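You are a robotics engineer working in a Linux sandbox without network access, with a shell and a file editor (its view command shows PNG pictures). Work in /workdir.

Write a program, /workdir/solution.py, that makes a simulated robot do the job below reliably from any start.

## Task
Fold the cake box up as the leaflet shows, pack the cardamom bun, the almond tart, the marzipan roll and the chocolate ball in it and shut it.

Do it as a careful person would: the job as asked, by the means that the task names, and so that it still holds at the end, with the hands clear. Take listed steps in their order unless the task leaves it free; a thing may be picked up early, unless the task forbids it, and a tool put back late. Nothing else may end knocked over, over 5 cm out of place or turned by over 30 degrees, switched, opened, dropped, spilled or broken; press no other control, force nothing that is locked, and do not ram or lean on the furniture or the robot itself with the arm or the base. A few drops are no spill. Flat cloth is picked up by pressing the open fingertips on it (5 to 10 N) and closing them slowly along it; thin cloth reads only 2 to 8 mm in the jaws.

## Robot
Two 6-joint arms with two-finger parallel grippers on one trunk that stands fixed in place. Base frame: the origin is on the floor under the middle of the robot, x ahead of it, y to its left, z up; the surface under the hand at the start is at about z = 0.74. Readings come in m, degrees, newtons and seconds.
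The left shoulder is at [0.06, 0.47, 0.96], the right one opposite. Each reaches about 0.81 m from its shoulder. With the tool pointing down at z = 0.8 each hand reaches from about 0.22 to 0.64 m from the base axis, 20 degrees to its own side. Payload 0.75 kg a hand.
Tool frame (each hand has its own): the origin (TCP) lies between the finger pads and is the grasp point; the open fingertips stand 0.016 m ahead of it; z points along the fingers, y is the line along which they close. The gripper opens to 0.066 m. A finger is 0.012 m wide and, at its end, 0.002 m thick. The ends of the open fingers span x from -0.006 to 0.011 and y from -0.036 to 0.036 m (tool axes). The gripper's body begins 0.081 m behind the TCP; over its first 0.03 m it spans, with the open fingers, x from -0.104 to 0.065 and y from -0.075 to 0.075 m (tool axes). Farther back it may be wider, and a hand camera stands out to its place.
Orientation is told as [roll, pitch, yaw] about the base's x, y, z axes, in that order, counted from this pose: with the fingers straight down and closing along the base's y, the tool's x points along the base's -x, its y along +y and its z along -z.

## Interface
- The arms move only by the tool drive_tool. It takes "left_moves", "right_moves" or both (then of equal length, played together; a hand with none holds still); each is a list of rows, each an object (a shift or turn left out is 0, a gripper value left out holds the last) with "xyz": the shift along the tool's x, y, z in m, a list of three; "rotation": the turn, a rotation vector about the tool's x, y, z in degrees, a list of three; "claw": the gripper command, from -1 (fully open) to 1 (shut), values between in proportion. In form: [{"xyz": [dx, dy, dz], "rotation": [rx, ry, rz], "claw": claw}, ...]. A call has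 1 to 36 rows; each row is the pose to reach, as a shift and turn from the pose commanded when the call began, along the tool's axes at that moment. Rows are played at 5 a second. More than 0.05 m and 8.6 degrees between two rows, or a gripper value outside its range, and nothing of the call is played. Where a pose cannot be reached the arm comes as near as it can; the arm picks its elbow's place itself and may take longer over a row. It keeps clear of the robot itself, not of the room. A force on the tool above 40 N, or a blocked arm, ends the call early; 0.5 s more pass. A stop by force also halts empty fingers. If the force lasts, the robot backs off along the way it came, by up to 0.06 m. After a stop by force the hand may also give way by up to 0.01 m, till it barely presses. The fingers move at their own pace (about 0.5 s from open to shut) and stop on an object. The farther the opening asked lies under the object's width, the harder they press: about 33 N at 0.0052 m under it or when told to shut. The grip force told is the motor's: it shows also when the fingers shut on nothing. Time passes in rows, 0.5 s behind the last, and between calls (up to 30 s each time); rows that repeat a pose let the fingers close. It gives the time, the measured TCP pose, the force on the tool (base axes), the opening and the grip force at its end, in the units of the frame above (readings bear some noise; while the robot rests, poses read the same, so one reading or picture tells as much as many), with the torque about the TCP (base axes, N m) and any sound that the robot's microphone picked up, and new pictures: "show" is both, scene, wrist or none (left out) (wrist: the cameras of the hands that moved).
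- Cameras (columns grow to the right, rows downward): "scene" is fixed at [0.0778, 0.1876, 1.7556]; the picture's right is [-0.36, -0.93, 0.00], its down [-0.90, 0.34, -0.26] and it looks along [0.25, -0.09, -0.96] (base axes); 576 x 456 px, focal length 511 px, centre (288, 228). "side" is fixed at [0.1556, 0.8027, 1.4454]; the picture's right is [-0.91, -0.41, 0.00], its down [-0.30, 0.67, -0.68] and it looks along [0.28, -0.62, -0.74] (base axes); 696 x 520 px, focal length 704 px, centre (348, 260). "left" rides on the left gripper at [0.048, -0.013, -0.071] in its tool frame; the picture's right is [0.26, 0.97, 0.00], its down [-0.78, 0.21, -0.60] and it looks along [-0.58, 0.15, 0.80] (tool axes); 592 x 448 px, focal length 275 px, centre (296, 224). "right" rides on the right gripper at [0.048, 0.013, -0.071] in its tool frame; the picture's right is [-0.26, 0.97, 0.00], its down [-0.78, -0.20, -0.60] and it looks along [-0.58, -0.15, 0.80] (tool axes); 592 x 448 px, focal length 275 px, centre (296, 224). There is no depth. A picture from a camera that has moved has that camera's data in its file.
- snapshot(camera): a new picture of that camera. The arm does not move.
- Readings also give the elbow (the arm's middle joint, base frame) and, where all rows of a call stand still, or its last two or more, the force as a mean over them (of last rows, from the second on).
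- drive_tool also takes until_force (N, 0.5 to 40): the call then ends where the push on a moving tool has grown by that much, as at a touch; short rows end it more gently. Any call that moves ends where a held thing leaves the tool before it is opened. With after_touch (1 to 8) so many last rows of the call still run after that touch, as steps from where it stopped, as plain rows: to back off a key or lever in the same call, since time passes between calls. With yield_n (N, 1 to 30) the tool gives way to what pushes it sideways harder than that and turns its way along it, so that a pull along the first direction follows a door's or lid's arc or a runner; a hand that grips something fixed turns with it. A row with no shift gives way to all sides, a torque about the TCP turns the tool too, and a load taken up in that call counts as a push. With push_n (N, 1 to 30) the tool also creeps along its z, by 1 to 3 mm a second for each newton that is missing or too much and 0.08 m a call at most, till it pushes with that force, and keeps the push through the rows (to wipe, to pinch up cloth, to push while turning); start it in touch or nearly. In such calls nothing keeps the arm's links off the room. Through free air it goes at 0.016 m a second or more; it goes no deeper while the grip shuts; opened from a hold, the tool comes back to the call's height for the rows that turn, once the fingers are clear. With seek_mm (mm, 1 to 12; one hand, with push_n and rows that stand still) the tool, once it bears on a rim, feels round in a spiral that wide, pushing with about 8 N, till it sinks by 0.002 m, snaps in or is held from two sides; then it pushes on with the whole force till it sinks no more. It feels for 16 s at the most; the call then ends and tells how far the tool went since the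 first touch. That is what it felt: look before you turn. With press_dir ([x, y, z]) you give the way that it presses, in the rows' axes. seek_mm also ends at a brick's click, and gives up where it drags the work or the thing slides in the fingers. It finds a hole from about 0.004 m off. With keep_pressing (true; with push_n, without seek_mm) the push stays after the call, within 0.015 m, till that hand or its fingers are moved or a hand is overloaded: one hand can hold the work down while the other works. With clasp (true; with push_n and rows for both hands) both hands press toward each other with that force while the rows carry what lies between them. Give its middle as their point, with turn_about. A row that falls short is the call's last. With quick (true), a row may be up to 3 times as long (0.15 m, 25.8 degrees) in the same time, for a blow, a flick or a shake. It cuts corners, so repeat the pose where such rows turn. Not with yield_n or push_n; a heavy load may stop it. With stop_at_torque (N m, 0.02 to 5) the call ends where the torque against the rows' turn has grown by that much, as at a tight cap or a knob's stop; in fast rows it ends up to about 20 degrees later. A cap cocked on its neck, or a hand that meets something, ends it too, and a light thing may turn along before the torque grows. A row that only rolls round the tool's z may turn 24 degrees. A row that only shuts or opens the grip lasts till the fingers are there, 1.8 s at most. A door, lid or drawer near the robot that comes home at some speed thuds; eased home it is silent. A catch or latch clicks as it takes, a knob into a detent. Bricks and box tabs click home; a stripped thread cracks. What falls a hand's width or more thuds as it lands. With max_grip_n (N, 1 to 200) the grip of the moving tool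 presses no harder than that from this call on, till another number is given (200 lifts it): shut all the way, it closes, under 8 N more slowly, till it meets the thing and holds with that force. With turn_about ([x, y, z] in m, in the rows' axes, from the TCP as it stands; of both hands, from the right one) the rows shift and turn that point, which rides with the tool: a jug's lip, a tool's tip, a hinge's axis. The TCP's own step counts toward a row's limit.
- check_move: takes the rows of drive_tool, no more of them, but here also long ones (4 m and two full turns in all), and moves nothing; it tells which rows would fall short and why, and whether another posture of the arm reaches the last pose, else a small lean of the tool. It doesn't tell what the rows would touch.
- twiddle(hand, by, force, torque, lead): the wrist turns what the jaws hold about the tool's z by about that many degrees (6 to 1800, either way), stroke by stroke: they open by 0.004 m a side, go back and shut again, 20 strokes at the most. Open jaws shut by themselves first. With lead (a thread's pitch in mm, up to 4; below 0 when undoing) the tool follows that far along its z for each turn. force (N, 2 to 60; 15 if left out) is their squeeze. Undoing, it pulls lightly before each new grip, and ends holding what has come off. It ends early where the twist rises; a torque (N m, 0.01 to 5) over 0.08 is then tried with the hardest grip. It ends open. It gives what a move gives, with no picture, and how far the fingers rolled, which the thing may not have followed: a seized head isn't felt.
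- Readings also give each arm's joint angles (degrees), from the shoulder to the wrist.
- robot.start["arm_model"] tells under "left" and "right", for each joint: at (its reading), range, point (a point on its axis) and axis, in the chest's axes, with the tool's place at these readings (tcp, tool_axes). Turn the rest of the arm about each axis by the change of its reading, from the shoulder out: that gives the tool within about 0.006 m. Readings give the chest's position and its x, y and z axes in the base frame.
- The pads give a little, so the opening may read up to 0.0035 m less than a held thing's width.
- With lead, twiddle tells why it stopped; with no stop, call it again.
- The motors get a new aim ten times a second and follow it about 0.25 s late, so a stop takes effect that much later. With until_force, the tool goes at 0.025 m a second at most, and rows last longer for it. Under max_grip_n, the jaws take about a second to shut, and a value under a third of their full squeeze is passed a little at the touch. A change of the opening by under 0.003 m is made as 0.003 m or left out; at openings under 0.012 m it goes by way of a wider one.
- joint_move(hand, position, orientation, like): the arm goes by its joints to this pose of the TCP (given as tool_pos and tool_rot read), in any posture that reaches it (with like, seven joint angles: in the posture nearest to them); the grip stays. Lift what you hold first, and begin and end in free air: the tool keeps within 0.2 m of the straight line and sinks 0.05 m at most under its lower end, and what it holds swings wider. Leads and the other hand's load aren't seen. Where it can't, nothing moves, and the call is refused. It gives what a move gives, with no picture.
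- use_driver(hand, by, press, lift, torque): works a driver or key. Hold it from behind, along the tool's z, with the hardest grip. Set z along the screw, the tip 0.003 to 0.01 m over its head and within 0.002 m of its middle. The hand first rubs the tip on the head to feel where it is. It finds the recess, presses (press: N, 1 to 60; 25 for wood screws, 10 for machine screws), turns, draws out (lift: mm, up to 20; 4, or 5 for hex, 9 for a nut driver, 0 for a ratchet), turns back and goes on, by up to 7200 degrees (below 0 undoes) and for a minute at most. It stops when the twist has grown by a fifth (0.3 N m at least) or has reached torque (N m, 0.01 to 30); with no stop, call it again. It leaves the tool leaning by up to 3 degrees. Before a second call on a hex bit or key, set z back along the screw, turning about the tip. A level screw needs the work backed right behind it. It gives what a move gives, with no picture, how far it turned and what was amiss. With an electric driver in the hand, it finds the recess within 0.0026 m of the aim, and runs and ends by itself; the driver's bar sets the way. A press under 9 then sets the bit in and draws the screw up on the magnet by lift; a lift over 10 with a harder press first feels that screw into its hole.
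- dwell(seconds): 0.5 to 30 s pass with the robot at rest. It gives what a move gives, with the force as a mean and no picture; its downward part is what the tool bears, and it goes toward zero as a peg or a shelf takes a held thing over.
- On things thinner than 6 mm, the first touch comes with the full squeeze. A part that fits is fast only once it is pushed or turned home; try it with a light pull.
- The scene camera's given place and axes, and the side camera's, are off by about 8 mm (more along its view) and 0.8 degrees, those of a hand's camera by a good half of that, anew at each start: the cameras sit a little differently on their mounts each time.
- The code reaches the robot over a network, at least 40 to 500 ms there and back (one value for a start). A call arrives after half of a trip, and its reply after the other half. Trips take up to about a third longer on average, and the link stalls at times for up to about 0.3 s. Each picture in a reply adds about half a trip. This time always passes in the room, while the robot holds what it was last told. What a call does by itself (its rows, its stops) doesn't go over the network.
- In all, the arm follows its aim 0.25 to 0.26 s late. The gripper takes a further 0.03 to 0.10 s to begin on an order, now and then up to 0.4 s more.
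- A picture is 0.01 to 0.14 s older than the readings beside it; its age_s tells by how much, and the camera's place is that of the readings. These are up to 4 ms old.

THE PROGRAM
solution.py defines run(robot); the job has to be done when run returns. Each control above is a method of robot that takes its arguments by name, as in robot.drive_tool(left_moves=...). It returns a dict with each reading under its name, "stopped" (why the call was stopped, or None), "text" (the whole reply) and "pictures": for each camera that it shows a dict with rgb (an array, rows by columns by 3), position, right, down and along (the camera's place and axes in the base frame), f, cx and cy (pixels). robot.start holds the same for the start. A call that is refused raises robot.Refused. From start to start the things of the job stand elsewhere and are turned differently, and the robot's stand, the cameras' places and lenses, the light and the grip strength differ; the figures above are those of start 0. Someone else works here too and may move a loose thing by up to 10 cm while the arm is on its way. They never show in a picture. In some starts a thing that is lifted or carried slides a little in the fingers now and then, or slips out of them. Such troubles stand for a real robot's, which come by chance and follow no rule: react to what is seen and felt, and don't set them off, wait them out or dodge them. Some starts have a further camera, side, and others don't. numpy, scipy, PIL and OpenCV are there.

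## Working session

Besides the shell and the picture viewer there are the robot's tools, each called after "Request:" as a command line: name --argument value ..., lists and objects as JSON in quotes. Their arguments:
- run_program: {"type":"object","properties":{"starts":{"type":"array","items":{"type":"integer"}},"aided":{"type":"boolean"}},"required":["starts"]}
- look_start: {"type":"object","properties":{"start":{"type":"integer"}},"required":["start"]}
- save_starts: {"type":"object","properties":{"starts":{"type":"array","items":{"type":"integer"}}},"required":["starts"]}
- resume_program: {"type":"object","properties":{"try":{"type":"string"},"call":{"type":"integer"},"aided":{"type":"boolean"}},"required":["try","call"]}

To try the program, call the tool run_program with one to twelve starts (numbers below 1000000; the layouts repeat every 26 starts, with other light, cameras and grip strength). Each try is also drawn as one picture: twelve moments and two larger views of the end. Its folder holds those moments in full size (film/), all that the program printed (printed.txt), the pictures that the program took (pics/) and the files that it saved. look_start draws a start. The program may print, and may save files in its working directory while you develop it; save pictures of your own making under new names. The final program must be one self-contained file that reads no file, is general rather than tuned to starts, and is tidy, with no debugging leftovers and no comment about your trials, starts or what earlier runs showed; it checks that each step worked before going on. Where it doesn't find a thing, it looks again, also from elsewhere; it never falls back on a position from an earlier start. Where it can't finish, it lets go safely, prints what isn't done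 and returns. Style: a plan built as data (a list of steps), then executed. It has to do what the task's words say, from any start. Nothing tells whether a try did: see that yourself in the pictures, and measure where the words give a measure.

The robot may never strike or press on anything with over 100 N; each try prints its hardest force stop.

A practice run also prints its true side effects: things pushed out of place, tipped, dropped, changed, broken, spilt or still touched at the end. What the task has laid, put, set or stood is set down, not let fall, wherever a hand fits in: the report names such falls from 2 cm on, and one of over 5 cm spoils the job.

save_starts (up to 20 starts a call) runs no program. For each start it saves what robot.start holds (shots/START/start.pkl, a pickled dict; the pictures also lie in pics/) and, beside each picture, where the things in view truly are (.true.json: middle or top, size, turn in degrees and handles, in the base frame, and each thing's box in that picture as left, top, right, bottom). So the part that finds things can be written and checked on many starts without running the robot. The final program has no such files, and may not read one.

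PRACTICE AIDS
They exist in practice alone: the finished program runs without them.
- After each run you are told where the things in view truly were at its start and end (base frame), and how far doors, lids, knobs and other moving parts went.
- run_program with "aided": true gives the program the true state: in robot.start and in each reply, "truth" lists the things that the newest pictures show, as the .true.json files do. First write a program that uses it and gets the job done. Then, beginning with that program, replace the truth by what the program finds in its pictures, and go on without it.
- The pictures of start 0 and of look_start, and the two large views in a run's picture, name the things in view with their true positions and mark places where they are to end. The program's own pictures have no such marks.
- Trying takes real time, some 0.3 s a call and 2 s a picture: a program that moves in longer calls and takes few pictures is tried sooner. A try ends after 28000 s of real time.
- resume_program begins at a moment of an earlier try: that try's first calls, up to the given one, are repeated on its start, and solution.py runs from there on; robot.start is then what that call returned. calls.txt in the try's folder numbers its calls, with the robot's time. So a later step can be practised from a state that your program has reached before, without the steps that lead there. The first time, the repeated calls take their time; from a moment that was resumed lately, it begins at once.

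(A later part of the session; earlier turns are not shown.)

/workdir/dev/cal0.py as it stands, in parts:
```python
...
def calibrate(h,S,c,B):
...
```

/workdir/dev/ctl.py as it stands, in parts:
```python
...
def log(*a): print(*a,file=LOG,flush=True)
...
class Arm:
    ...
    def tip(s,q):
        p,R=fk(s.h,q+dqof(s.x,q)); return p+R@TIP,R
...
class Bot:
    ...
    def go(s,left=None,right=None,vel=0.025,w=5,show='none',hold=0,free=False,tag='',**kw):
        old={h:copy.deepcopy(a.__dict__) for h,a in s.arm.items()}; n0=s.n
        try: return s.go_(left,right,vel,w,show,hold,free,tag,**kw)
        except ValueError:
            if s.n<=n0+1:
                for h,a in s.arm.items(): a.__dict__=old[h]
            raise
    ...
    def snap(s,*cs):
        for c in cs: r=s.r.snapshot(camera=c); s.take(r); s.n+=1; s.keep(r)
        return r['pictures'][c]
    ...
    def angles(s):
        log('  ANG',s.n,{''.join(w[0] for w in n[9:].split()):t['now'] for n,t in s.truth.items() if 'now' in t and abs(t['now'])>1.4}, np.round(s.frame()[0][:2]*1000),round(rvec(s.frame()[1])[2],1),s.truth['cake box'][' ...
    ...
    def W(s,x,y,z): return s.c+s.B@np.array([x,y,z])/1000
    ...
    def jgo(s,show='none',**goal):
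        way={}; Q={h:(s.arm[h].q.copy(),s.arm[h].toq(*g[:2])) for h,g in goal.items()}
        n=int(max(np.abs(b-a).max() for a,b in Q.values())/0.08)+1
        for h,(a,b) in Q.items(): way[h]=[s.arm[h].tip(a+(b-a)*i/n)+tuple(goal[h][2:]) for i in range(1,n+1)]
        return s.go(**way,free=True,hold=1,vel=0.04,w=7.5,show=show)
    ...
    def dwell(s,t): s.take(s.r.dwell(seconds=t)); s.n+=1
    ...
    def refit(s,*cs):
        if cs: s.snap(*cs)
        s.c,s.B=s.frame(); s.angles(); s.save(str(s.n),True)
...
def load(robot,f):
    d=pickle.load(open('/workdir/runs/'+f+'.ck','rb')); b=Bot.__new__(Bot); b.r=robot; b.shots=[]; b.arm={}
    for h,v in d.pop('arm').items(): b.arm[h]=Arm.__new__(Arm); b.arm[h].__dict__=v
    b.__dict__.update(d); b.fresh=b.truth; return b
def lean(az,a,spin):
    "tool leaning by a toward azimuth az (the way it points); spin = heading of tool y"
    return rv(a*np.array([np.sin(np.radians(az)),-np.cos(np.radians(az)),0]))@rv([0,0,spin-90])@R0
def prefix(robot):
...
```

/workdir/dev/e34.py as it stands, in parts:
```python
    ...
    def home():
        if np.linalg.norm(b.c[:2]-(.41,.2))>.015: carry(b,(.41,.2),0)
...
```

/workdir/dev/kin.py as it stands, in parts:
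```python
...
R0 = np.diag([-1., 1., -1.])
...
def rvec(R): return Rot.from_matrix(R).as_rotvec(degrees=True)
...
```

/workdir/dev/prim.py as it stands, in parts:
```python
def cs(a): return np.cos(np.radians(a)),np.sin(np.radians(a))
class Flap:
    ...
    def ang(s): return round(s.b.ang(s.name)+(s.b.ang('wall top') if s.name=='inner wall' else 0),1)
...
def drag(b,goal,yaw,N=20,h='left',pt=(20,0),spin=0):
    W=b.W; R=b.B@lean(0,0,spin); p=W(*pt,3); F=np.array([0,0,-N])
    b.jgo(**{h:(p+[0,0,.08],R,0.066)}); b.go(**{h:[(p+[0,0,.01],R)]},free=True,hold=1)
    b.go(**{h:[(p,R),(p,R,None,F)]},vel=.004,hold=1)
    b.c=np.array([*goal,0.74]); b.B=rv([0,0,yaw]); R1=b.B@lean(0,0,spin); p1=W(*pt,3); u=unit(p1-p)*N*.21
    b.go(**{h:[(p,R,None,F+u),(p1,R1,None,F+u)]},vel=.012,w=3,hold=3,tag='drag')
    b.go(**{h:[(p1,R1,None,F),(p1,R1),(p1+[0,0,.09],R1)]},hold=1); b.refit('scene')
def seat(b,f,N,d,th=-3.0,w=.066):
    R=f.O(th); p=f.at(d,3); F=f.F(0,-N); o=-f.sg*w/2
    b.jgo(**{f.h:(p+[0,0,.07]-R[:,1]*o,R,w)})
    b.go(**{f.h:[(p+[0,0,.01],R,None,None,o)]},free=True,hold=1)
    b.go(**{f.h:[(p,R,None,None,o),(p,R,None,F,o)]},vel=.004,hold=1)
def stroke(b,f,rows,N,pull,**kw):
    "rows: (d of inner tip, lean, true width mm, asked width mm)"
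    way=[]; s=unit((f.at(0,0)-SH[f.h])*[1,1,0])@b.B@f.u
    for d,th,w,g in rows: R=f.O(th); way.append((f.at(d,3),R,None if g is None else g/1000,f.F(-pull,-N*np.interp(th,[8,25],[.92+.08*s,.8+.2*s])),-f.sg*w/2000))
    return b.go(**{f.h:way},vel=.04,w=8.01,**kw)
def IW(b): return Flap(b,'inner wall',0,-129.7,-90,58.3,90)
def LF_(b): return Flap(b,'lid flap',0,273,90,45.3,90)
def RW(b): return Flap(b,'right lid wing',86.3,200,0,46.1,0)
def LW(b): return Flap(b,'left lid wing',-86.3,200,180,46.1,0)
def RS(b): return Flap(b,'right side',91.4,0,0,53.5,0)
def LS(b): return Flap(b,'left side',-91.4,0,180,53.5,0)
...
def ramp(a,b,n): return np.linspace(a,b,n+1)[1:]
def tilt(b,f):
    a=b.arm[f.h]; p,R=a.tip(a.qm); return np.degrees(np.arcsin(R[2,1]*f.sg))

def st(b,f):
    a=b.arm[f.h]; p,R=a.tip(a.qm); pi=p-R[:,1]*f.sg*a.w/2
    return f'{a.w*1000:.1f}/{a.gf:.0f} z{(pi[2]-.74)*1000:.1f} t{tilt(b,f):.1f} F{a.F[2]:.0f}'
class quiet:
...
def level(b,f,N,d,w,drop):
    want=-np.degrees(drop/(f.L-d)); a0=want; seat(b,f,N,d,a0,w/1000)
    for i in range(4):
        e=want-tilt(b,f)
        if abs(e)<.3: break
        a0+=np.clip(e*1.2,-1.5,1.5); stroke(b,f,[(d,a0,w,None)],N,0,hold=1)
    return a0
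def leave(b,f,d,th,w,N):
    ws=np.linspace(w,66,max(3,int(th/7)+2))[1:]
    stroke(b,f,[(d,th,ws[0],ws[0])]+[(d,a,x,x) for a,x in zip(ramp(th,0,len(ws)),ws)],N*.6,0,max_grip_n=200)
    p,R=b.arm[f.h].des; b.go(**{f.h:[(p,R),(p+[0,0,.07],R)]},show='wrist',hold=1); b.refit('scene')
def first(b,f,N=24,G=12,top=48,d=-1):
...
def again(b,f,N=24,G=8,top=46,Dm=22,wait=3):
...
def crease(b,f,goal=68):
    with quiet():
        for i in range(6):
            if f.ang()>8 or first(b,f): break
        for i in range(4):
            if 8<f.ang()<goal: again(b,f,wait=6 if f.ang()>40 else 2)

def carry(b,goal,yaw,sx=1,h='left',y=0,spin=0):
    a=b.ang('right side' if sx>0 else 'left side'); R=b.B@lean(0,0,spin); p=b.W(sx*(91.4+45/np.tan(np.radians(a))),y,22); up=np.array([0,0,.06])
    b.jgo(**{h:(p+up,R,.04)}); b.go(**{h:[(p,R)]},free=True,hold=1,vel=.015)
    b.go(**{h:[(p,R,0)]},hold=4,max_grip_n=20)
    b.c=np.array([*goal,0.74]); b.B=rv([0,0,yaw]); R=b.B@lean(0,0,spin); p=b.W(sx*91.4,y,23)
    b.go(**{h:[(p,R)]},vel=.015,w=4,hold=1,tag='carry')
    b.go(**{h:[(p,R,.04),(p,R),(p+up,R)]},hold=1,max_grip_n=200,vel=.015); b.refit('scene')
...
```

```bash
cd /workdir && cat >> dev/prim.py <<'E'

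def fold(b,f,goal=155,D=38,N=24,G=20,top=45,wait=10):
    A=b.arm[f.h]; seat(b,f,N,-D,0); w=D*cs(goal)[1]/cs(goal-top)[1]
    stroke(b,f,[(-D,t,66,None) for t in ramp(0,top,8)],N,0)
    stroke(b,f,[(-D,top,x,x) for x in ramp(66,w,12)],N,0,hold=3,max_grip_n=G,show='wrist'); o=[goal,round(w,1),st(b,f),f.ang()]
    b.dwell(min(30,wait))
    if wait>30: b.dwell(wait-30)
    b.snap('left'); sd=f.name.split()[0]; o+=['|',f.ang(),b.ang(sd+' front ear'),b.ang(sd+' back ear')]
    stroke(b,f,[(-D,top,x,x) for x in ramp(w,66,6)]+[(-D,t,66,None) for t in ramp(top,0,6)],N*.7,0,max_grip_n=200)
    p,R=A.des; b.go(**{f.h:[(p,R),(p+[0,0,.08],R)]},show='wrist',hold=1); b.refit('scene')
    log('---','  fold',*o,'=>',f.ang(),b.ang(sd+' front ear'),b.ang(sd+' back ear'),np.round(b.c[:2]*1000))
def first2(b,f,N=26,G=9,top=46,d=-3):
    A=b.arm[f.h]; L=f.L; w=min(66,L-d+7); w1=L-d; HH=lambda: (b.ang('wall top'),b.ang('inner wall'))
    a0=level(b,f,15,d,w,2.4)
    stroke(b,f,[(d,a0,w,None)],N,0,hold=1)
    for i in range(3):
        if tilt(b,f)<-np.degrees(2.3/w1): break
        a0-=.7; stroke(b,f,[(d,a0,w,None)],N,0,hold=1)
    stroke(b,f,[(d,a0,w,0),(d,a0,(w+w1)/2,0),(d,a0,w1,0)],N,0,hold=5,max_grip_n=G); w=A.w*1000; o=[st(b,f)]
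    for a,c in ((a0,18),(18,30),(30,top)):
        stroke(b,f,[(d,x,w,None) for x in ramp(a,c,14 if a<0 else 5)],N,0,hold=1,show='wrist'); o+=['|',st(b,f),*HH()]
        if A.gf<2 or A.w<.03: break
    leave(b,f,d,c,A.w*1000,N); log('---','first2',*o,'=>',*HH(),np.round(b.c[:2]*1000)); return f.ang()>8
E
cat > dev/e36.py <<'E'
def run(robot):
    b=prefix(robot)
    with quiet():
        b.jgo(right=(np.array([.3,-.35,.98]),R0)); b.refit('scene')
        drag(b,(.35,.2),0); crease(b,RS(b),58)
        for goal,wait in ((148,10),(156,10),(156,60),(164,10)):
            if b.ang('right side')>50: fold(b,RS(b),goal,wait=wait)
        for i in range(5):
            if np.linalg.norm(b.c[:2]-(.38,.21))>.015: carry(b,(.38,.21),0)
            if first2(b,IW(b)): break
        if IW(b).ang()>8: again(b,IW(b),wait=1)
    b.angles()
E
cat > lgs.sh <<'E'
# ./lgs.sh nruns width [pattern]: the '---' lines of the last nruns runs
for d in $(ls -d /workdir/runs/* | tail -$1); do echo "## $(basename $d)"; grep -E -- "${3:-^---|^STOP|^CAL}" $d/log.txt | sed -E "s/ +/ /g; s/'//g; s/\[ /[/g; s/\. / /g; s/\.\]/]/g; s/STOP stopped in row/STOP/" | cut -c1-$2; done
E
chmod +x lgs.sh; cat dev/kin.py dev/vis0.py dev/cal0.py dev/ctl.py dev/prim.py dev/e36.py > solution.py; python3 -m py_compile solution.py
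```

```text
(no output)
```

Request:
run_program --starts '[45,71,97]' --aided true

```text
start 45: the program crashed; ended at 212 s after 156 calls; force stops 0; side effects: none; picture: runs/054_start45/film.png
truly, at the start (base frame, m): cake box middle [0.314, 0.13, 0.741], turned -5.0 degrees; cardamom bun middle [0.374, -0.297, 0.757], turned 47.0 degrees; cake box inside top [0.314, 0.132, 0.743], turned -5.0 degrees; almond tart middle [0.364, -0.173, 0.757], turned 131.0 degrees; marzipan roll middle [0.304, -0.236, 0.756], turned 142.0 degrees; chocolate ball middle [0.433, -0.238, 0.759], turned 47.0 degrees; cake box front wall middle [0.305, 0.027, 0.741], turned to -0.0 degrees (shut 90.0, open 0.0); cake box wall top middle [0.303, -0.002, 0.741], turned to -0.0 degrees (shut 90.0, open 0.0); cake box right front ear middle [0.423, 0.018, 0.741], turned to -0.0 degrees (shut 90.0, open 0.0); cake box inner wall middle [0.3, -0.032, 0.741], turned to -0.0 degrees (shut 90.0, open 0.0); cake box right side middle [0.432, 0.12, 0.741], turned to -0.0 degrees (shut 90.0, open 0.0); cake box left front ear middle [0.188, 0.038, 0.741], turned to -0.0 degrees (shut 90.0, open 0.0); cake box left side middle [0.196, 0.14, 0.741], turned to -0.0 degrees (shut 90.0, open 0.0); cake box back wall middle [0.323, 0.233, 0.741], turned to -0.0 degrees (shut 90.0, open 0.0); cake tray middle [0.367, -0.236, 0.745], turned 47.0 degrees; cake box right back ear middle [0.44, 0.223, 0.741], turned to 0.0 degrees (shut 90.0, open 0.0)
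truly, at the end (base frame, m): cake box middle [0.208, 0.215, 0.742], turned 1.0 degrees; cardamom bun middle [0.374, -0.297, 0.757], turned 47.0 degrees; cake box inside top [0.208, 0.216, 0.743], turned 1.0 degrees; almond tart middle [0.364, -0.173, 0.757], turned 131.0 degrees; marzipan roll middle [0.304, -0.236, 0.756], turned 142.0 degrees; chocolate ball middle [0.433, -0.238, 0.759], turned 47.0 degrees; cake box right side middle [0.326, 0.216, 0.742], turned to 0.0 degrees (shut 90.0, open 0.0); cake box right front ear middle [0.328, 0.114, 0.742], turned to 0.1 degrees (shut 90.0, open 0.0); cake box right back ear middle [0.325, 0.319, 0.742], turned to 0.4 degrees (shut 90.0, open 0.0); cake box front wall middle [0.21, 0.111, 0.742], turned to 0.0 degrees (shut 90.0, open 0.0); cake box back wall middle [0.207, 0.318, 0.742], turned to -0.0 degrees (shut 90.0, open 0.0); cake box wall top middle [0.21, 0.082, 0.742], turned to -0.0 degrees (shut 90.0, open 0.0); cake box inner wall middle [0.21, 0.052, 0.742], turned to 0.0 degrees (shut 90.0, open 0.0); cake box right lid wing middle [0.313, 0.421, 0.742], turned to 0.1 degrees (shut 90.0, open 0.0); cake box left side middle [0.09, 0.213, 0.742], turned to -0.0 degrees (shut 90.0, open 0.0); cake box lid middle [0.206, 0.416, 0.742], turned to 0.0 degrees (shut 90.0, open 0.0)
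truly, parts that move: cake box front wall turns from 90 (shut) to 0 (open) degrees: -0 at the start, -0 to -0 on the way, 0 at the end; cake box wall top turns from 90 (shut) to 0 (open) degrees: -0 at the start, -0 to -0 on the way, -0 at the end; cake box right front ear turns from 90 (shut) to 0 (open) degrees: -0 at the start, -0 to 0.2 on the way, 0.1 at the end; cake box inner wall turns from 90 (shut) to 0 (open) degrees: -0 at the start, -0 to -0 on the way, 0 at the end; cake box right side turns from 90 (shut) to 0 (open) degrees: -0 at the start, -0 to 1.1 on the way, 0 at the end; cake box left front ear turns from 90 (shut) to 0 (open) degrees: -0 at the start, -0 to -0 on the way, 0 at the end; cake box left side turns from 90 (shut) to 0 (open) degrees: -0 at the start, -0 to 0.1 on the way, -0 at the end; cake box back wall turns from 90 (shut) to 0 (open) degrees: -0 at the start, -0 to -0 on the way, -0 at the end
Traceback (most recent call last):
  File "solution.py", line 552, in run
    drag(b,(.35,.2),0); crease(b,RS(b),58)
                        ~~~~~~^^^^^^^^^^^^
  File "solution.py", line 403, in crease
    if f.ang()>8 or first(b,f): break
                    ~~~~~^^^^^
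  File "solution.py", line 388, in first
    stroke(b,f,[(d,x,w,None) for x in ramp(a,c,16 if a<0 else 10)],N,0,hold=1,show='wrist'); o+=['|',st(b,f),f.ang()]
    ~~~~~~^^^^^^^^^^^^^^^^^^^^^^^^^^^^^^^^^^^^^^^^^^^^^^^^^^^^^^^^^^^^^^^^^^^^^^^^^^^^^^^^^
  File "solution.py", line 338, in stroke
    return b.go(**{f.h:way},vel=.04,w=8.01,**kw)
           ~~~~^^^^^^^^^^^^^^^^^^^^^^^^^^^^^^^^^
  File "solution.py", line 201, in go
    try: return s.go_(left,right,vel,w,show,hold,free,tag,**kw)
                ~~~~~^^^^^^^^^^^^^^^^^^^^^^^^^^^^^^^^^^^^^^^^^^
  File "solution.py", line 233, in go_
    if 'short' in t: raise ValueError(tag+' '+t[:300])
                     ^^^^^^^^^^^^^^^^^^^^^^^^^^^^^^^^^
ValueError:  left hand would fall short: row 8, 9, 10, 11 (row 8: the arm would meet the robot's body; short by 0.003 m and 3.0 degrees; no clear posture reaches the last pose from here; it does with the tool turned by [-1.0, 30.0, -1.0] degrees about the base axes)

start 71: the program crashed; ended at 194 s after 141 calls; force stops 0; side effects: cake box right side is still touched; picture: runs/054_start71/film.png
truly, at the start (base frame, m): cake box middle [0.314, 0.13, 0.741], turned -5.0 degrees; cardamom bun middle [0.374, -0.297, 0.757], turned 47.0 degrees; cake box inside top [0.314, 0.132, 0.743], turned -5.0 degrees; almond tart middle [0.364, -0.173, 0.757], turned 131.0 degrees; marzipan roll middle [0.304, -0.236, 0.756], turned 142.0 degrees; chocolate ball middle [0.433, -0.238, 0.759], turned 47.0 degrees; cake tray middle [0.367, -0.235, 0.745], turned 47.0 degrees; cake box front wall middle [0.305, 0.027, 0.741], turned to -0.0 degrees (shut 90.0, open 0.0); cake box wall top middle [0.303, -0.002, 0.741], turned to -0.0 degrees (shut 90.0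, open 0.0); cake box inner wall middle [0.3, -0.032, 0.741], turned to -0.0 degrees (shut 90.0, open 0.0); cake box left front ear middle [0.188, 0.038, 0.741], turned to -0.0 degrees (shut 90.0, open 0.0); cake box left side middle [0.196, 0.14, 0.741], turned to -0.0 degrees (shut 90.0, open 0.0); cake box right front ear middle [0.423, 0.018, 0.741], turned to -0.0 degrees (shut 90.0, open 0.0); cake box right side middle [0.432, 0.12, 0.741], turned to -0.0 degrees (shut 90.0, open 0.0); cake box back wall middle [0.323, 0.233, 0.741], turned to -0.0 degrees (shut 90.0, open 0.0); cake box left back ear middle [0.205, 0.242, 0.741], turned to 0.0 degrees (shut 90.0, open 0.0)
truly, at the end (base frame, m): cake box middle [0.214, 0.222, 0.741], turned -3.0 degrees; cardamom bun middle [0.374, -0.297, 0.757], turned 47.0 degrees; cake box inside top [0.214, 0.224, 0.743], turned -3.0 degrees; almond tart middle [0.364, -0.173, 0.757], turned 131.0 degrees; marzipan roll middle [0.304, -0.236, 0.756], turned 142.0 degrees; chocolate ball middle [0.433, -0.238, 0.759], turned 47.0 degrees; cake box right side middle [0.332, 0.215, 0.741], turned to -0.0 degrees (shut 90.0, open 0.0); cake box right front ear middle [0.326, 0.112, 0.742], turned to 0.3 degrees (shut 90.0, open 0.0); cake box right back ear middle [0.338, 0.317, 0.742], turned to 0.7 degrees (shut 90.0, open 0.0); cake box front wall middle [0.208, 0.119, 0.742], turned to 0.0 degrees (shut 90.0, open 0.0); cake box back wall middle [0.22, 0.325, 0.742], turned to 0.0 degrees (shut 90.0, open 0.0); cake box wall top middle [0.206, 0.089, 0.742], turned to -0.0 degrees (shut 90.0, open 0.0); cake box inner wall middle [0.204, 0.06, 0.742], turned to 0.0 degrees (shut 90.0, open 0.0); cake box right lid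 wing middle [0.334, 0.42, 0.742], turned to 0.0 degrees (shut 90.0, open 0.0); cake box left side middle [0.096, 0.229, 0.741], turned to -0.0 degrees (shut 90.0, open 0.0); cake box lid middle [0.226, 0.423, 0.742], turned to -0.0 degrees (shut 90.0, open 0.0)
truly, parts that move: cake box front wall turns from 90 (shut) to 0 (open) degrees: -0 at the start, -0 to -0 on the way, 0 at the end; cake box wall top turns from 90 (shut) to 0 (open) degrees: -0 at the start, -0 to -0 on the way, -0 at the end; cake box inner wall turns from 90 (shut) to 0 (open) degrees: -0 at the start, -0 to -0 on the way, 0 at the end; cake box left front ear turns from 90 (shut) to 0 (open) degrees: -0 at the start, -0 to -0 on the way, 0 at the end; cake box left side turns from 90 (shut) to 0 (open) degrees: -0 at the start, -0 to -0 on the way, -0 at the end; cake box right front ear turns from 90 (shut) to 0 (open) degrees: -0 at the start, -0 to 0.4 on the way, 0.3 at the end; cake box right side turns from 90 (shut) to 0 (open) degrees: -0 at the start, -0 to 1.5 on the way, -0 at the end; cake box back wall turns from 90 (shut) to 0 (open) degrees: -0 at the start, -0 to -0 on the way, 0 at the end
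Traceback (most recent call last):
  File "solution.py", line 552, in run
    drag(b,(.35,.2),0); crease(b,RS(b),58)
                        ~~~~~~^^^^^^^^^^^^
  File "solution.py", line 403, in crease
    if f.ang()>8 or first(b,f): break
                    ~~~~~^^^^^
  File "solution.py", line 388, in first
    stroke(b,f,[(d,x,w,None) for x in ramp(a,c,16 if a<0 else 10)],N,0,hold=1,show='wrist'); o+=['|',st(b,f),f.ang()]
    ~~~~~~^^^^^^^^^^^^^^^^^^^^^^^^^^^^^^^^^^^^^^^^^^^^^^^^^^^^^^^^^^^^^^^^^^^^^^^^^^^^^^^^^
  File "solution.py", line 338, in stroke
    return b.go(**{f.h:way},vel=.04,w=8.01,**kw)
           ~~~~^^^^^^^^^^^^^^^^^^^^^^^^^^^^^^^^^
  File "solution.py", line 201, in go
    try: return s.go_(left,right,vel,w,show,hold,free,tag,**kw)
                ~~~~~^^^^^^^^^^^^^^^^^^^^^^^^^^^^^^^^^^^^^^^^^^
  File "solution.py", line 233, in go_
    if 'short' in t: raise ValueError(tag+' '+t[:300])
                     ^^^^^^^^^^^^^^^^^^^^^^^^^^^^^^^^^
ValueError:  left hand would fall short: row 9, 10, 11 (row 9: the arm would meet the robot's body; short by 0.003 m and 4.0 degrees; no clear posture reaches the last pose from here; it does with the tool turned by [1.0, 15.0, 0.0] degrees about the base axes)

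start 97: the program crashed; ended at 230 s after 180 calls; force stops 0; side effects: none; picture: runs/054_start97/film.png
truly, at the start (base frame, m): cake box middle [0.314, 0.13, 0.741], turned -5.0 degrees; cardamom bun middle [0.374, -0.297, 0.757], turned 47.0 degrees; cake box inside top [0.314, 0.132, 0.743], turned -5.0 degrees; almond tart middle [0.364, -0.173, 0.757], turned 131.0 degrees; marzipan roll middle [0.304, -0.236, 0.756], turned 142.0 degrees; chocolate ball middle [0.433, -0.238, 0.759], turned 47.0 degrees; cake box front wall middle [0.305, 0.027, 0.741], turned to -0.0 degrees (shut 90.0, open 0.0); cake box wall top middle [0.303, -0.002, 0.741], turned to -0.0 degrees (shut 90.0, open 0.0); cake box right front ear middle [0.423, 0.018, 0.741], turned to -0.0 degrees (shut 90.0, open 0.0); cake box right side middle [0.432, 0.12, 0.741], turned to -0.0 degrees (shut 90.0, open 0.0); cake box inner wall middle [0.3, -0.032, 0.741], turned to -0.0 degrees (shut 90.0, open 0.0); cake box left front ear middle [0.188, 0.038, 0.741], turned to -0.0 degrees (shut 90.0, open 0.0); cake box back wall middle [0.323, 0.233, 0.741], turned to -0.0 degrees (shut 90.0, open 0.0); cake box left side middle [0.196, 0.14, 0.741], turned to -0.0 degrees (shut 90.0, open 0.0); cake box right back ear middle [0.44, 0.223, 0.741], turned to 0.0 degrees (shut 90.0, open 0.0); cake tray middle [0.367, -0.236, 0.745], turned 47.0 degrees
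truly, at the end (base frame, m): cake box middle [0.25, 0.215, 0.742], turned -2.0 degrees; cardamom bun middle [0.374, -0.297, 0.757], turned 47.0 degrees; cake box inside top [0.25, 0.217, 0.743], turned -2.0 degrees; almond tart middle [0.364, -0.173, 0.757], turned 131.0 degrees; marzipan roll middle [0.304, -0.236, 0.756], turned 142.0 degrees; chocolate ball middle [0.433, -0.238, 0.759], turned 47.0 degrees; cake box right side middle [0.368, 0.212, 0.742], turned to 0.0 degrees (shut 90.0, open 0.0); cake box right front ear middle [0.365, 0.109, 0.742], turned to 0.3 degrees (shut 90.0, open 0.0); cake box right back ear middle [0.37, 0.314, 0.742], turned to 0.7 degrees (shut 90.0, open 0.0); cake box front wall middle [0.247, 0.112, 0.742], turned to 0.1 degrees (shut 90.0, open 0.0); cake box back wall middle [0.252, 0.318, 0.742], turned to -0.0 degrees (shut 90.0, open 0.0); cake box wall top middle [0.246, 0.082, 0.742], turned to -0.0 degrees (shut 90.0, open 0.0); cake box inner wall middle [0.245, 0.052, 0.742], turned to 0.0 degrees (shut 90.0, open 0.0); cake box right lid wing middle [0.362, 0.416, 0.742], turned to 0.1 degrees (shut 90.0, open 0.0); cake box leaflet middle [0.643, 0.169, 0.873], turned -82.0 degrees; cake box lid middle [0.255, 0.416, 0.742], turned to -0.0 degrees (shut 90.0, open 0.0)
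truly, parts that move: cake box front wall turns from 90 (shut) to 0 (open) degrees: -0 at the start, -0 to 0.2 on the way, 0.1 at the end; cake box wall top turns from 90 (shut) to 0 (open) degrees: -0 at the start, -0 to -0 on the way, -0 at the end; cake box right front ear turns from 90 (shut) to 0 (open) degrees: -0 at the start, -0 to 0.3 on the way, 0.3 at the end; cake box right side turns from 90 (shut) to 0 (open) degrees: -0 at the start, -0 to 1.1 on the way, 0 at the end; cake box inner wall turns from 90 (shut) to 0 (open) degrees: -0 at the start, -0 to -0 on the way, 0 at the end; cake box left front ear turns from 90 (shut) to 0 (open) degrees: -0 at the start, -0 to -0 on the way, 0 at the end; cake box back wall turns from 90 (shut) to 0 (open) degrees: -0 at the start, -0 to -0 on the way, -0 at the end; cake box left side turns from 90 (shut) to 0 (open) degrees: -0 at the start, -0 to -0 on the way, 0 at the end
solution.py:408: RuntimeWarning: divide by zero encountered in scalar divide
  a=b.ang('right side' if sx>0 else 'left side'); R=b.B@lean(0,0,spin); p=b.W(sx*(91.4+45/np.tan(np.radians(a))),y,22); up=np.array([0,0,.06])
solution.py:274: RuntimeWarning: invalid value encountered in matmul
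  def W(s,x,y,z): return s.c+s.B@np.array([x,y,z])/1000
Traceback (most recent call last):
  File "solution.py", line 556, in run
    if np.linalg.norm(b.c[:2]-(.38,.21))>.015: carry(b,(.38,.21),0)
                                               ~~~~~^^^^^^^^^^^^^^^
  File "solution.py", line 409, in carry
    b.jgo(**{h:(p+up,R,.04)}); b.go(**{h:[(p,R)]},free=True,hold=1,vel=.015)
    ~~~~~^^^^^^^^^^^^^^^^^^^^
  File "solution.py", line 278, in jgo
    n=int(max(np.abs(b-a).max() for a,b in Q.values())/0.08)+1
      ~~~^^^^^^^^^^^^^^^^^^^^^^^^^^^^^^^^^^^^^^^^^^^^^^^^^^^
ValueError: cannot convert float NaN to integer
```

```bash
cd /workdir; ./lgs.sh 3 190
```

```text
## 054_start45
CAL left [-0.2 -1.4 -3.9] [-0.1 0 -0.3] [0.2 0 0.05 0.33 -0.17 0.19 -0.44 -0.07 0.61 -0 0.01 0.02 -0 0.1 0 ] 0.19333761826962903 [np.int64(278), np.int64(224), np.int64(123), np.int64(189), 
CAL right [-2.4 -0.9 -1.2] [0.2 -0.2 -0.1] [0.15 -0.38 0.05 -0.16 0.3 -0.23 -0.07 0.95 -4.4 -0 -0.02 -0.01 -0.23 0.1 0 ] 0.2747400650359661 [np.int64(155), np.int64(151), np.int64(178), np.i
--- right side 55.1/12 z2.1 t-1.8 F10 32.2 0 21.8/13 z1.8 t-1.8 F17 | 0.0/20 z2.5 t18.0 F12 0.0 | 0.0/20 z3.1 t43.6 F17 0.0 => 0.0 [317 210]
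--- right side 54.0/11 z2.2 t-1.9 F10 35.9 0 22.6/13 z2.3 t-2.0 F13 | 0.0/20 z2.6 t18.4 F12 0.0 | 0.0/21 z3.2 t43.6 F16 0.0 => 0.0 [275 214]
--- right side 47.0/11 z2.3 t-1.7 F9 0 44.8/11 z2.4 t-1.8 F12 | 0.0/0 z2.7 t18.0 F9 0.0 => 0.0 [264 214]
--- right side 50.3/12 z2.1 t-1.7 F9 0 47.7/12 z2.5 t-2.1 F13 | 5.9/0 z3.4 t18.3 F5 0.0 => 0.0 [251 212]
--- right side 54.0/13 z2.4 t-1.7 F12 32.6 0 18.9/12 z2.3 t-1.8 F16 | 0.0/15 z3.0 t18.6 F9 0.0 | 0.0/16 z3.1 t44.2 F19 0.0 => 0.0 [209 215]
## 054_start71
CAL left [-5 1.1 9.2] [-0.2 0 0 ] [-0.3 0.02 -0.05 0.37 -0.02 0.12 -0.42 0.09 0.73 -0 -0 0.01 0.28 0.18 0 ] 0.18189431228015468 [np.int64(284), np.int64(212), np.int64(117), np.int64(168), n
CAL right [-1.6 -0.9 -1.8] [0 -0.3 0 ] [-0.3 -0.46 0.1 -0.15 0.22 -0.21 -0.08 1.06 -4.38 -0 -0.01 -0.02 0.05 -0.24 0 ] 0.25338525360784686 [np.int64(154), np.int64(150), np.int64(182), np.in
--- right side 54.7/14 z2.9 t-2.0 F12 27.2 0 17.0/12 z2.7 t-1.7 F16 | 0.0/21 z2.8 t18.3 F13 0.0 | 0.0/20 z3.3 t43.7 F18 0.0 => 0.0 [309 207]
--- right side 54.4/11 z2.7 t-2.3 F11 35.7 0 25.2/10 z2.5 t-2.0 F16 | 0.0/21 z2.8 t18.3 F10 0.0 | 0.0/21 z3.3 t43.4 F15 0.0 => 0.0 [274 213]
--- right side 43.2/12 z2.8 t-1.7 F10 0 32.0/12 z2.7 t-1.3 F12 | 0.0/20 z2.7 t18.2 F7 0.0 | 0.0/20 z3.6 t43.5 F12 0.0 => 0.0 [247 217]
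--- right side 54.7/12 z2.7 t-2.2 F10 38.4 0 27.2/11 z2.7 t-2.0 F15 | 0.0/20 z2.9 t18.8 F7 0.0 | 0.0/20 z3.3 t44.0 F14 0.0 => 0.0 [215 222]
## 054_start97
CAL left [-1 2.4 -0.7] [-0.2 0.1 -0.2] [0.22 0.05 -0.07 0.33 -0.11 0.23 -0.43 -0.07 0.67 0 0 0.01 0.03 0.05 0 ] 0.16570407555914377 [np.int64(289), np.int64(227), np.int64(126), np.int64(187
CAL right [-4.3 -1.3 6.2] [0.2 -0.4 -0 ] [0.14 -0.29 -0.17 -0.13 0.21 -0.26 -0.11 0.98 -4.35 -0 -0.01 -0.01 -0.11 0.01 0 ] 0.27589320793453337 [np.int64(155), np.int64(158), np.int64(192), n
--- right side 52.7/10 z2.1 t-2.1 F10 52.7 29.0 0 21.0/9 z2.2 t-2.6 F19 | 0.0/4 z2.6 t18.2 F11 0.0 | 0.0/4 z3.0 t43.6 F17 0.0 => 0.0 [319 208]
--- right side 55.0/10 z2.4 t-1.8 F9 41.3 0 32.8/9 z2.1 t-1.9 F15 | 0.0/4 z2.4 t18.0 F8 0.0 | 0.0/4 z3.2 t43.2 F12 0.0 => 0.0 [294 212]
--- right side 52.0/10 z2.4 t-2.4 F11 49.5 0 47.0/10 z2.4 t-2.6 F14 | 8.3/0 z3.1 t18.0 F10 0.0 => 0.0 [285 211]
--- right side 53.5/9 z2.2 t-1.6 F12 53.5 44.7 0 37.0/10 z2.3 t-1.7 F14 | 0.0/26 z2.6 t18.2 F7 0.0 | 0.0/26 z3.1 t43.1 F13 0.0 => 0.0 [265 215]
--- right side 56.0/10 z2.3 t-2.2 F14 50.0 2 49.8/10 z2.3 t-2.8 F17 | 15.5/0 z3.0 t18.3 F11 0.0 => 0.0 [258 215]
--- right side 52.5/10 z2.5 t-2.5 F12 52.2 47.0 0 45.5/9 z2.5 t-2.1 F14 | 0.0/6 z3.0 t18.0 F6 0.0 | 0.0/6 z3.4 t42.6 F8 0.0 => 0.0 [250 215]
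```

```bash
cd /workdir
python3 - <<'E'
import json,glob
for s in range(26):
    T={}
    for f in glob.glob(f'shots/{s}/pics/*.true.json'):
        d=json.load(open(f)); d=d if isinstance(d,list) else d.get('things',d)
        for t in d: T[t['name']]=t
    g=lambda n:(' '.join(str(round(v*1000)) for v in T[n]['centre'][:2])+' '+str(round(T[n].get('yaw',0)))) if n in T else '-'
    print(s,'box',g('cake box'),'| leaf',g('cake box leaflet'),'| tray',g('cake tray'),'side' if glob.glob(f'shots/{s}/pics/*side.png') else '')
print(T.get('cake box leaflet'))
E
```

```text
0 box 313 167 -15 | leaf - | tray 452 -149 -157 side
1 box 360 41 7 | leaf - | tray 455 -321 -13 side
2 box 364 149 -4 | leaf - | tray 459 -251 -89 side
3 box 373 99 -2 | leaf - | tray 460 -217 -41 side
4 box 289 186 15 | leaf - | tray 444 -190 22 side
5 box 344 155 11 | leaf - | tray 428 -162 -127 side
6 box 418 93 12 | leaf - | tray - side
7 box 320 179 23 | leaf - | tray 420 -175 -122 side
8 box 250 158 34 | leaf 603 189 -88 | tray 377 -229 -96 side
9 box 248 113 30 | leaf 590 30 -93 | tray 318 -272 22 side
10 box 385 105 6 | leaf - | tray 474 -295 98 side
11 box 337 249 -27 | leaf - | tray - side
12 box 292 198 27 | leaf 639 211 -81 | tray 449 -210 18 side
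13 box 285 204 21 | leaf 651 103 -90 | tray 413 -151 -104 side
14 box 299 220 -16 | leaf - | tray 425 -167 -120 side
15 box 307 123 -18 | leaf - | tray 436 -254 -5 side
16 box 407 261 13 | leaf - | tray - side
17 box 457 190 -19 | leaf - | tray 418 -149 176 side
18 box 305 243 20 | leaf 617 242 -106 | tray - side
19 box 314 130 -5 | leaf - | tray 367 -235 47 side
20 box 445 101 -2 | leaf - | tray 474 -232 178 side
21 box 330 185 33 | leaf - | tray 344 -204 23 side
22 box 378 155 2 | leaf - | tray 344 -198 -163 side
23 box 448 181 2 | leaf - | tray 361 -132 160 side
24 box 418 211 -3 | leaf - | tray 402 -197 175 side
25 box 384 87 -10 | leaf - | tray 446 -227 96 side
None
```

```bash
cd /workdir && cat >> dev/prim.py <<'E'
def prefixL(robot):
    b=Bot(robot); W=b.W; B=b.B
    b.jgo(left=(np.array([0.30,0.42,0.98]),R0),right=(np.array([0.30,-0.35,0.98]),R0)); b.snap('scene')
    for p,R in [(W(30,150,130),lean(0,0,0)),(W(40,60,110),lean(-90,30,30)),(W(40,-60,100),lean(-60,20,90)),(W(0,60,110),lean(180,25,90)),(W(-40,120,130),lean(180,15,170)),(W(20,200,130),lean(90,15,140))]:
        try: b.jgo(left=(p,B@R,0.066),show='wrist')
        except ValueError as e: log('skip',str(e)[:80])
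    a=b.arm['left']; a.x=calibrate('left',[p for p in b.shots if p['cam']=='left'],b.c,b.B); a.des=a.tip(a.q); return b
def first3(b,f,N,G,D,extra,stops=(1,7,13,19,30,44)):
    A=b.arm[f.h]; L=f.L; w=min(66,L+D+6); w1=L+D; a0=-2.; n=N*.8; seat(b,f,n,-D,a0,w/1000)
    def trim(a,w,tol=2):
        nonlocal n
        for i in range(3):
            e=N-A.F[2]
            if abs(e)<tol: break
            n=np.clip(n+np.clip(e,-8,8),5,45); stroke(b,f,[(-D,a,w,None)],n,0,hold=1)
    trim(a0,w); T=[tilt(b,f)]
    for i in range(6):
        a0-=.8; stroke(b,f,[(-D,a0,w,None)],n,0,hold=1); T.append(tilt(b,f))
        if T[-1]<-1.9 and T[-2]-T[-1]<.3: break
    a0+=.8-extra; stroke(b,f,[(-D,a0,w,None)],n,0,hold=1); trim(a0,w)
    stroke(b,f,[(-D,a0,w,0),(-D,a0,(w+w1)/2,0),(-D,a0,w1,0)],n,0,hold=6,max_grip_n=G)
    o=[f'n{n:.0f} a{a0:.1f} T{T[-1]:.1f} {A.w*1000-w1:.1f}/{A.gf:.0f} t{tilt(b,f):.1f} F{A.F[2]:.0f}']; w=A.w*1000; a=a0
    for c in stops:
        if A.gf<2 or A.w*1000<w1-D-7: break
        stroke(b,f,[(-D,x,w,None) for x in ramp(a,c,8)],n,0,hold=1,show='wrist' if c>1 else 'none'); a=c
        o+=[f'|{A.w*1000-w1:.1f}/{A.gf:.0f} F{A.F[2]:.0f} t{tilt(b,f):.0f}'+(f' {f.ang()-tilt(b,f):.1f}' if c>1 else '')]; w=A.w*1000
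        n=np.clip(n+np.clip((N-A.F[2])*.5,-4,4),5,45)
    leave(b,f,-D,max(a,1),max(A.w*1000,20),n); log('---',''.join(k[0] for k in f.name.split()),N,G,D,*o,'=>',f.ang(),b.ang('wall top') if 'inner' in f.name else ''); return f.ang()>8
E
cat > dev/e37.py <<'E'
def run(robot):
    b=prefixL(robot); home=b.c.copy(); yaw=rvec(b.B)[2]
    V=[(28,9,4,.8),(28,13,4,.8),(22,7,4,.8),(30,11,6,1.6)]; k=0
    with quiet():
        for F in (RS,LF_,RW,LS,LW,IW):
            for i in range(3):
                try:
                    if np.linalg.norm(b.c-home)>.025: drag(b,home[:2],yaw,pt=(0,30),spin=90)
                    v=V[k%4]; k+=1
                    if first3(b,F(b),*v): break
                except ValueError as e:
                    log('---',F.__name__,str(e)[:90]); p,R=b.arm['left'].des; b.go(left=[(p,R,.066),(p+[0,0,.08],R)],max_grip_n=200); b.refit('scene'); break
E
cat dev/kin.py dev/vis0.py dev/cal0.py dev/ctl.py dev/prim.py dev/e37.py > solution.py; python3 -m py_compile solution.py
```

```text
(no output)
```

Request:
run_program --starts '[28,48,50]' --aided true

```text
start 28: the program ran to its end; ended at 516 s after 388 calls; force stops 15, the hardest at 49 N; side effects: none; picture: runs/055_start28/film.png
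truly, at the start (base frame, m): cake box middle [0.364, 0.149, 0.741], turned -4.0 degrees; cardamom bun middle [0.411, -0.212, 0.757], turned -89.0 degrees; cake box inside top [0.364, 0.151, 0.743], turned -4.0 degrees; almond tart middle [0.505, -0.293, 0.757], turned -5.0 degrees; marzipan roll middle [0.504, -0.206, 0.756], turned 6.0 degrees; chocolate ball middle [0.41, -0.295, 0.759], turned -89.0 degrees; cake box left front ear middle [0.239, 0.055, 0.741], turned to -0.0 degrees (shut 90.0, open 0.0); cake box front wall middle [0.357, 0.046, 0.741], turned to -0.0 degrees (shut 90.0, open 0.0); cake box wall top middle [0.355, 0.017, 0.741], turned to -0.0 degrees (shut 90.0, open 0.0); cake box left side middle [0.246, 0.158, 0.741], turned to -0.0 degrees (shut 90.0, open 0.0); cake box inner wall middle [0.353, -0.013, 0.741], turned to -0.0 degrees (shut 90.0, open 0.0); cake tray middle [0.459, -0.251, 0.745], turned -89.0 degrees; cake box left back ear middle [0.253, 0.26, 0.741], turned to 0.0 degrees (shut 90.0, open 0.0); cake box right front ear middle [0.475, 0.039, 0.741], turned to -0.0 degrees (shut 90.0, open 0.0); cake box back wall middle [0.371, 0.252, 0.741], turned to -0.0 degrees (shut 90.0, open 0.0); cake box right side middle [0.482, 0.141, 0.741], turned to -0.0 degrees (shut 90.0, open 0.0)
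truly, at the end (base frame, m): cake box middle [0.371, 0.158, 0.742], turned -2.0 degrees; cardamom bun middle [0.411, -0.212, 0.757], turned -89.0 degrees; cake box inside top [0.371, 0.16, 0.743], turned -2.0 degrees; almond tart middle [0.505, -0.293, 0.757], turned -5.0 degrees; marzipan roll middle [0.504, -0.206, 0.756], turned 6.0 degrees; chocolate ball middle [0.41, -0.295, 0.759], turned -89.0 degrees; cake box inner wall middle [0.366, -0.003, 0.751], turned to 20.2 degrees (shut 90.0, open 0.0); cake box wall top middle [0.367, 0.025, 0.742], turned to 0.3 degrees (shut 90.0, open 0.0); cake box front wall middle [0.368, 0.055, 0.742], turned to -0.0 degrees (shut 90.0, open 0.0); cake box right front ear middle [0.486, 0.052, 0.742], turned to 0.0 degrees (shut 90.0, open 0.0); cake box left front ear middle [0.25, 0.059, 0.742], turned to 0.0 degrees (shut 90.0, open 0.0); cake box right side middle [0.489, 0.155, 0.742], turned to 0.0 degrees (shut 90.0, open 0.0); cake box left side middle [0.253, 0.162, 0.742], turned to 0.0 degrees (shut 90.0, open 0.0); cake tray middle [0.459, -0.251, 0.745], turned -89.0 degrees; cake box back wall middle [0.374, 0.261, 0.742], turned to 0.0 degrees (shut 90.0, open 0.0); cake box right back ear middle [0.492, 0.257, 0.742], turned to 0.1 degrees (shut 90.0, open 0.0)
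truly, parts that move: cake box left front ear turns from 90 (shut) to 0 (open) degrees: -0 at the start, -0 to -0 on the way, 0 at the end; cake box front wall turns from 90 (shut) to 0 (open) degrees: -0 at the start, -0.1 to -0 on the way, -0 at the end; cake box wall top turns from 90 (shut) to 0 (open) degrees: -0 at the start, -0.2 to 14.7 on the way, 0.3 at the end; cake box left side turns from 90 (shut) to 0 (open) degrees: -0 at the start, -0 to -0 on the way, 0 at the end; cake box inner wall turns from 90 (shut) to 0 (open) degrees: -0 at the start, -0 to 45.2 on the way, 20.2 at the end; cake box left back ear turns from 90 (shut) to 0 (open) degrees: 0 at the start, 0 to 0.1 on the way, 0.1 at the end; cake box right front ear turns from 90 (shut) to 0 (open) degrees: -0 at the start, -0 to -0 on the way, 0 at the end; cake box back wall turns from 90 (shut) to 0 (open) degrees: -0 at the start, -0 to -0 on the way, 0 at the end

start 48: the program ran to its end; ended at 280 s after 305 calls; force stops 15, the hardest at 52 N; side effects: none; picture: runs/055_start48/film.png
truly, at the start (base frame, m): cake box middle [0.378, 0.155, 0.741], turned 2.0 degrees; cardamom bun middle [0.369, -0.141, 0.757], turned -163.0 degrees; cake box inside top [0.378, 0.156, 0.743], turned 2.0 degrees; almond tart middle [0.316, -0.253, 0.757], turned -79.0 degrees; marzipan roll middle [0.399, -0.229, 0.756], turned -68.0 degrees; chocolate ball middle [0.288, -0.162, 0.759], turned -163.0 degrees; cake box front wall middle [0.381, 0.052, 0.741], turned to -0.0 degrees (shut 90.0, open 0.0); cake box left side middle [0.26, 0.151, 0.741], turned to -0.0 degrees (shut 90.0, open 0.0); cake box wall top middle [0.382, 0.022, 0.741], turned to -0.0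 degrees (shut 90.0, open 0.0); cake box left front ear middle [0.263, 0.049, 0.741], turned to -0.0 degrees (shut 90.0, open 0.0); cake box inner wall middle [0.383, -0.008, 0.741], turned to -0.0 degrees (shut 90.0, open 0.0); cake tray middle [0.344, -0.198, 0.745], turned -163.0 degrees; cake box back wall middle [0.375, 0.258, 0.741], turned to -0.0 degrees (shut 90.0, open 0.0); cake box right side middle [0.496, 0.159, 0.741], turned to -0.0 degrees (shut 90.0, open 0.0); cake box right front ear middle [0.499, 0.056, 0.741], turned to -0.0 degrees (shut 90.0, open 0.0); cake box left back ear middle [0.257, 0.253, 0.741], turned to 0.0 degrees (shut 90.0, open 0.0)
truly, at the end (base frame, m): cake box middle [0.364, 0.143, 0.742], turned 13.0 degrees; cardamom bun middle [0.369, -0.141, 0.757], turned -163.0 degrees; cake box inside top [0.364, 0.145, 0.743], turned 13.0 degrees; almond tart middle [0.316, -0.253, 0.757], turned -79.0 degrees; marzipan roll middle [0.399, -0.229, 0.756], turned -68.0 degrees; chocolate ball middle [0.288, -0.162, 0.759], turned -163.0 degrees; cake box inner wall middle [0.4, -0.016, 0.742], turned to -0.0 degrees (shut 90.0, open 0.0); cake box wall top middle [0.394, 0.013, 0.742], turned to 0.3 degrees (shut 90.0, open 0.0); cake box front wall middle [0.387, 0.042, 0.742], turned to -0.0 degrees (shut 90.0, open 0.0); cake box right front ear middle [0.502, 0.069, 0.747], turned to 0.1 degrees (shut 90.0, open 0.0); cake box left front ear middle [0.272, 0.017, 0.742], turned to 0.0 degrees (shut 90.0, open 0.0); cake box right side middle [0.479, 0.169, 0.747], turned to 11.0 degrees (shut 90.0, open 0.0); cake box left side middle [0.249, 0.117, 0.742], turned to 0.0 degrees (shut 90.0, open 0.0); cake tray middle [0.344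, -0.198, 0.745], turned -163.0 degrees; cake box back wall middle [0.342, 0.244, 0.742], turned to -0.0 degrees (shut 90.0, open 0.0); cake box right back ear middle [0.457, 0.269, 0.747], turned to 0.1 degrees (shut 90.0, open 0.0)
truly, parts that move: cake box front wall turns from 90 (shut) to 0 (open) degrees: -0 at the start, -0 to 0.1 on the way, -0 at the end; cake box left side turns from 90 (shut) to 0 (open) degrees: -0 at the start, -0 to -0 on the way, 0 at the end; cake box wall top turns from 90 (shut) to 0 (open) degrees: -0 at the start, -0 to 0.3 on the way, 0.3 at the end; cake box left front ear turns from 90 (shut) to 0 (open) degrees: -0 at the start, -0 to -0 on the way, 0 at the end; cake box inner wall turns from 90 (shut) to 0 (open) degrees: -0 at the start, -0 to -0 on the way, -0 at the end; cake box back wall turns from 90 (shut) to 0 (open) degrees: -0 at the start, -0 to -0 on the way, -0 at the end; cake box right side turns from 90 (shut) to 0 (open) degrees: -0 at the start, -0 to 31.8 on the way, 11 at the end; cake box right front ear turns from 90 (shut) to 0 (open) degrees: -0 at the start, -0 to 0.1 on the way, 0.1 at the end

start 50: the program ran to its end; ended at 596 s after 568 calls; force stops 41, the hardest at 58 N; side effects: none; picture: runs/055_start50/film.png
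truly, at the start (base frame, m): cake box middle [0.418, 0.211, 0.741], turned -3.0 degrees; cardamom bun middle [0.446, -0.154, 0.757], turned 175.0 degrees; cake box inside top [0.418, 0.213, 0.743], turned -3.0 degrees; almond tart middle [0.355, -0.238, 0.757], turned -101.0 degrees; marzipan roll middle [0.441, -0.246, 0.756], turned -90.0 degrees; chocolate ball middle [0.363, -0.143, 0.759], turned 175.0 degrees; cake box left front ear middle [0.294, 0.115, 0.741], turned to -0.0 degrees (shut 90.0, open 0.0); cake box wall top middle [0.41, 0.078, 0.741], turned to -0.0 degrees (shut 90.0, open 0.0); cake box front wall middle [0.412, 0.108, 0.741], turned to -0.0 degrees (shut 90.0, open 0.0); cake box inner wall middle [0.409, 0.049, 0.741], turned to -0.0 degrees (shut 90.0, open 0.0); cake box left side middle [0.3, 0.218, 0.741], turned to -0.0 degrees (shut 90.0, open 0.0); cake box right front ear middle [0.53, 0.102, 0.741], turned to -0.0 degrees (shut 90.0, open 0.0); cake tray middle [0.402, -0.197, 0.745], turned 175.0 degrees; cake box right side middle [0.536, 0.205, 0.741], turned to -0.0 degrees (shut 90.0, open 0.0); cake box left back ear middle [0.306, 0.32, 0.741], turned to 0.0 degrees (shut 90.0, open 0.0); cake box back wall middle [0.423, 0.314, 0.741], turned to -0.0 degrees (shut 90.0, open 0.0)
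truly, at the end (base frame, m): cake box middle [0.414, 0.232, 0.742], turned 0.0 degrees; cardamom bun middle [0.446, -0.154, 0.757], turned 175.0 degrees; cake box inside top [0.414, 0.234, 0.743], turned 0.0 degrees; almond tart middle [0.355, -0.238, 0.757], turned -101.0 degrees; marzipan roll middle [0.441, -0.246, 0.756], turned -90.0 degrees; chocolate ball middle [0.363, -0.143, 0.759], turned 175.0 degrees; cake box inner wall middle [0.413, 0.069, 0.742], turned to 0.3 degrees (shut 90.0, open 0.0); cake box wall top middle [0.413, 0.099, 0.742], turned to -0.3 degrees (shut 90.0, open 0.0); cake box front wall middle [0.413, 0.129, 0.742], turned to -0.0 degrees (shut 90.0, open 0.0); cake box right front ear middle [0.53, 0.129, 0.748], turned to 0.2 degrees (shut 90.0, open 0.0); cake box left front ear middle [0.295, 0.13, 0.742], turned to 0.6 degrees (shut 90.0, open 0.0); cake box right side middle [0.531, 0.231, 0.748], turned to 14.0 degrees (shut 90.0, open 0.0); cake box left side middle [0.295, 0.233, 0.742], turned to 0.0 degrees (shut 90.0, open 0.0); cake box leaflet middle [0.696, 0.096, 0.873], turned -110.0 degrees; cake tray middle [0.402, -0.197, 0.745], turned 175.0 degrees; cake box back wall middle [0.414, 0.335, 0.742], turned to 0.0 degrees (shut 90.0, open 0.0)
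truly, parts that move: cake box left front ear turns from 90 (shut) to 0 (open) degrees: -0 at the start, -0 to 0.7 on the way, 0.6 at the end; cake box wall top turns from 90 (shut) to 0 (open) degrees: -0 at the start, -0.3 to 0.5 on the way, -0.3 at the end; cake box front wall turns from 90 (shut) to 0 (open) degrees: -0 at the start, -0.1 to 0.6 on the way, -0 at the end; cake box inner wall turns from 90 (shut) to 0 (open) degrees: -0 at the start, -0 to 0.5 on the way, 0.3 at the end; cake box left side turns from 90 (shut) to 0 (open) degrees: -0 at the start, -0 to -0 on the way, 0 at the end; cake box right front ear turns from 90 (shut) to 0 (open) degrees: -0 at the start, -0 to 0.3 on the way, 0.2 at the end; cake box right side turns from 90 (shut) to 0 (open) degrees: -0 at the start, -0 to 34.5 on the way, 14 at the end; cake box left back ear turns from 90 (shut) to 0 (open) degrees: 0 at the start, 0 to 0.4 on the way, 0.4 at the end
```

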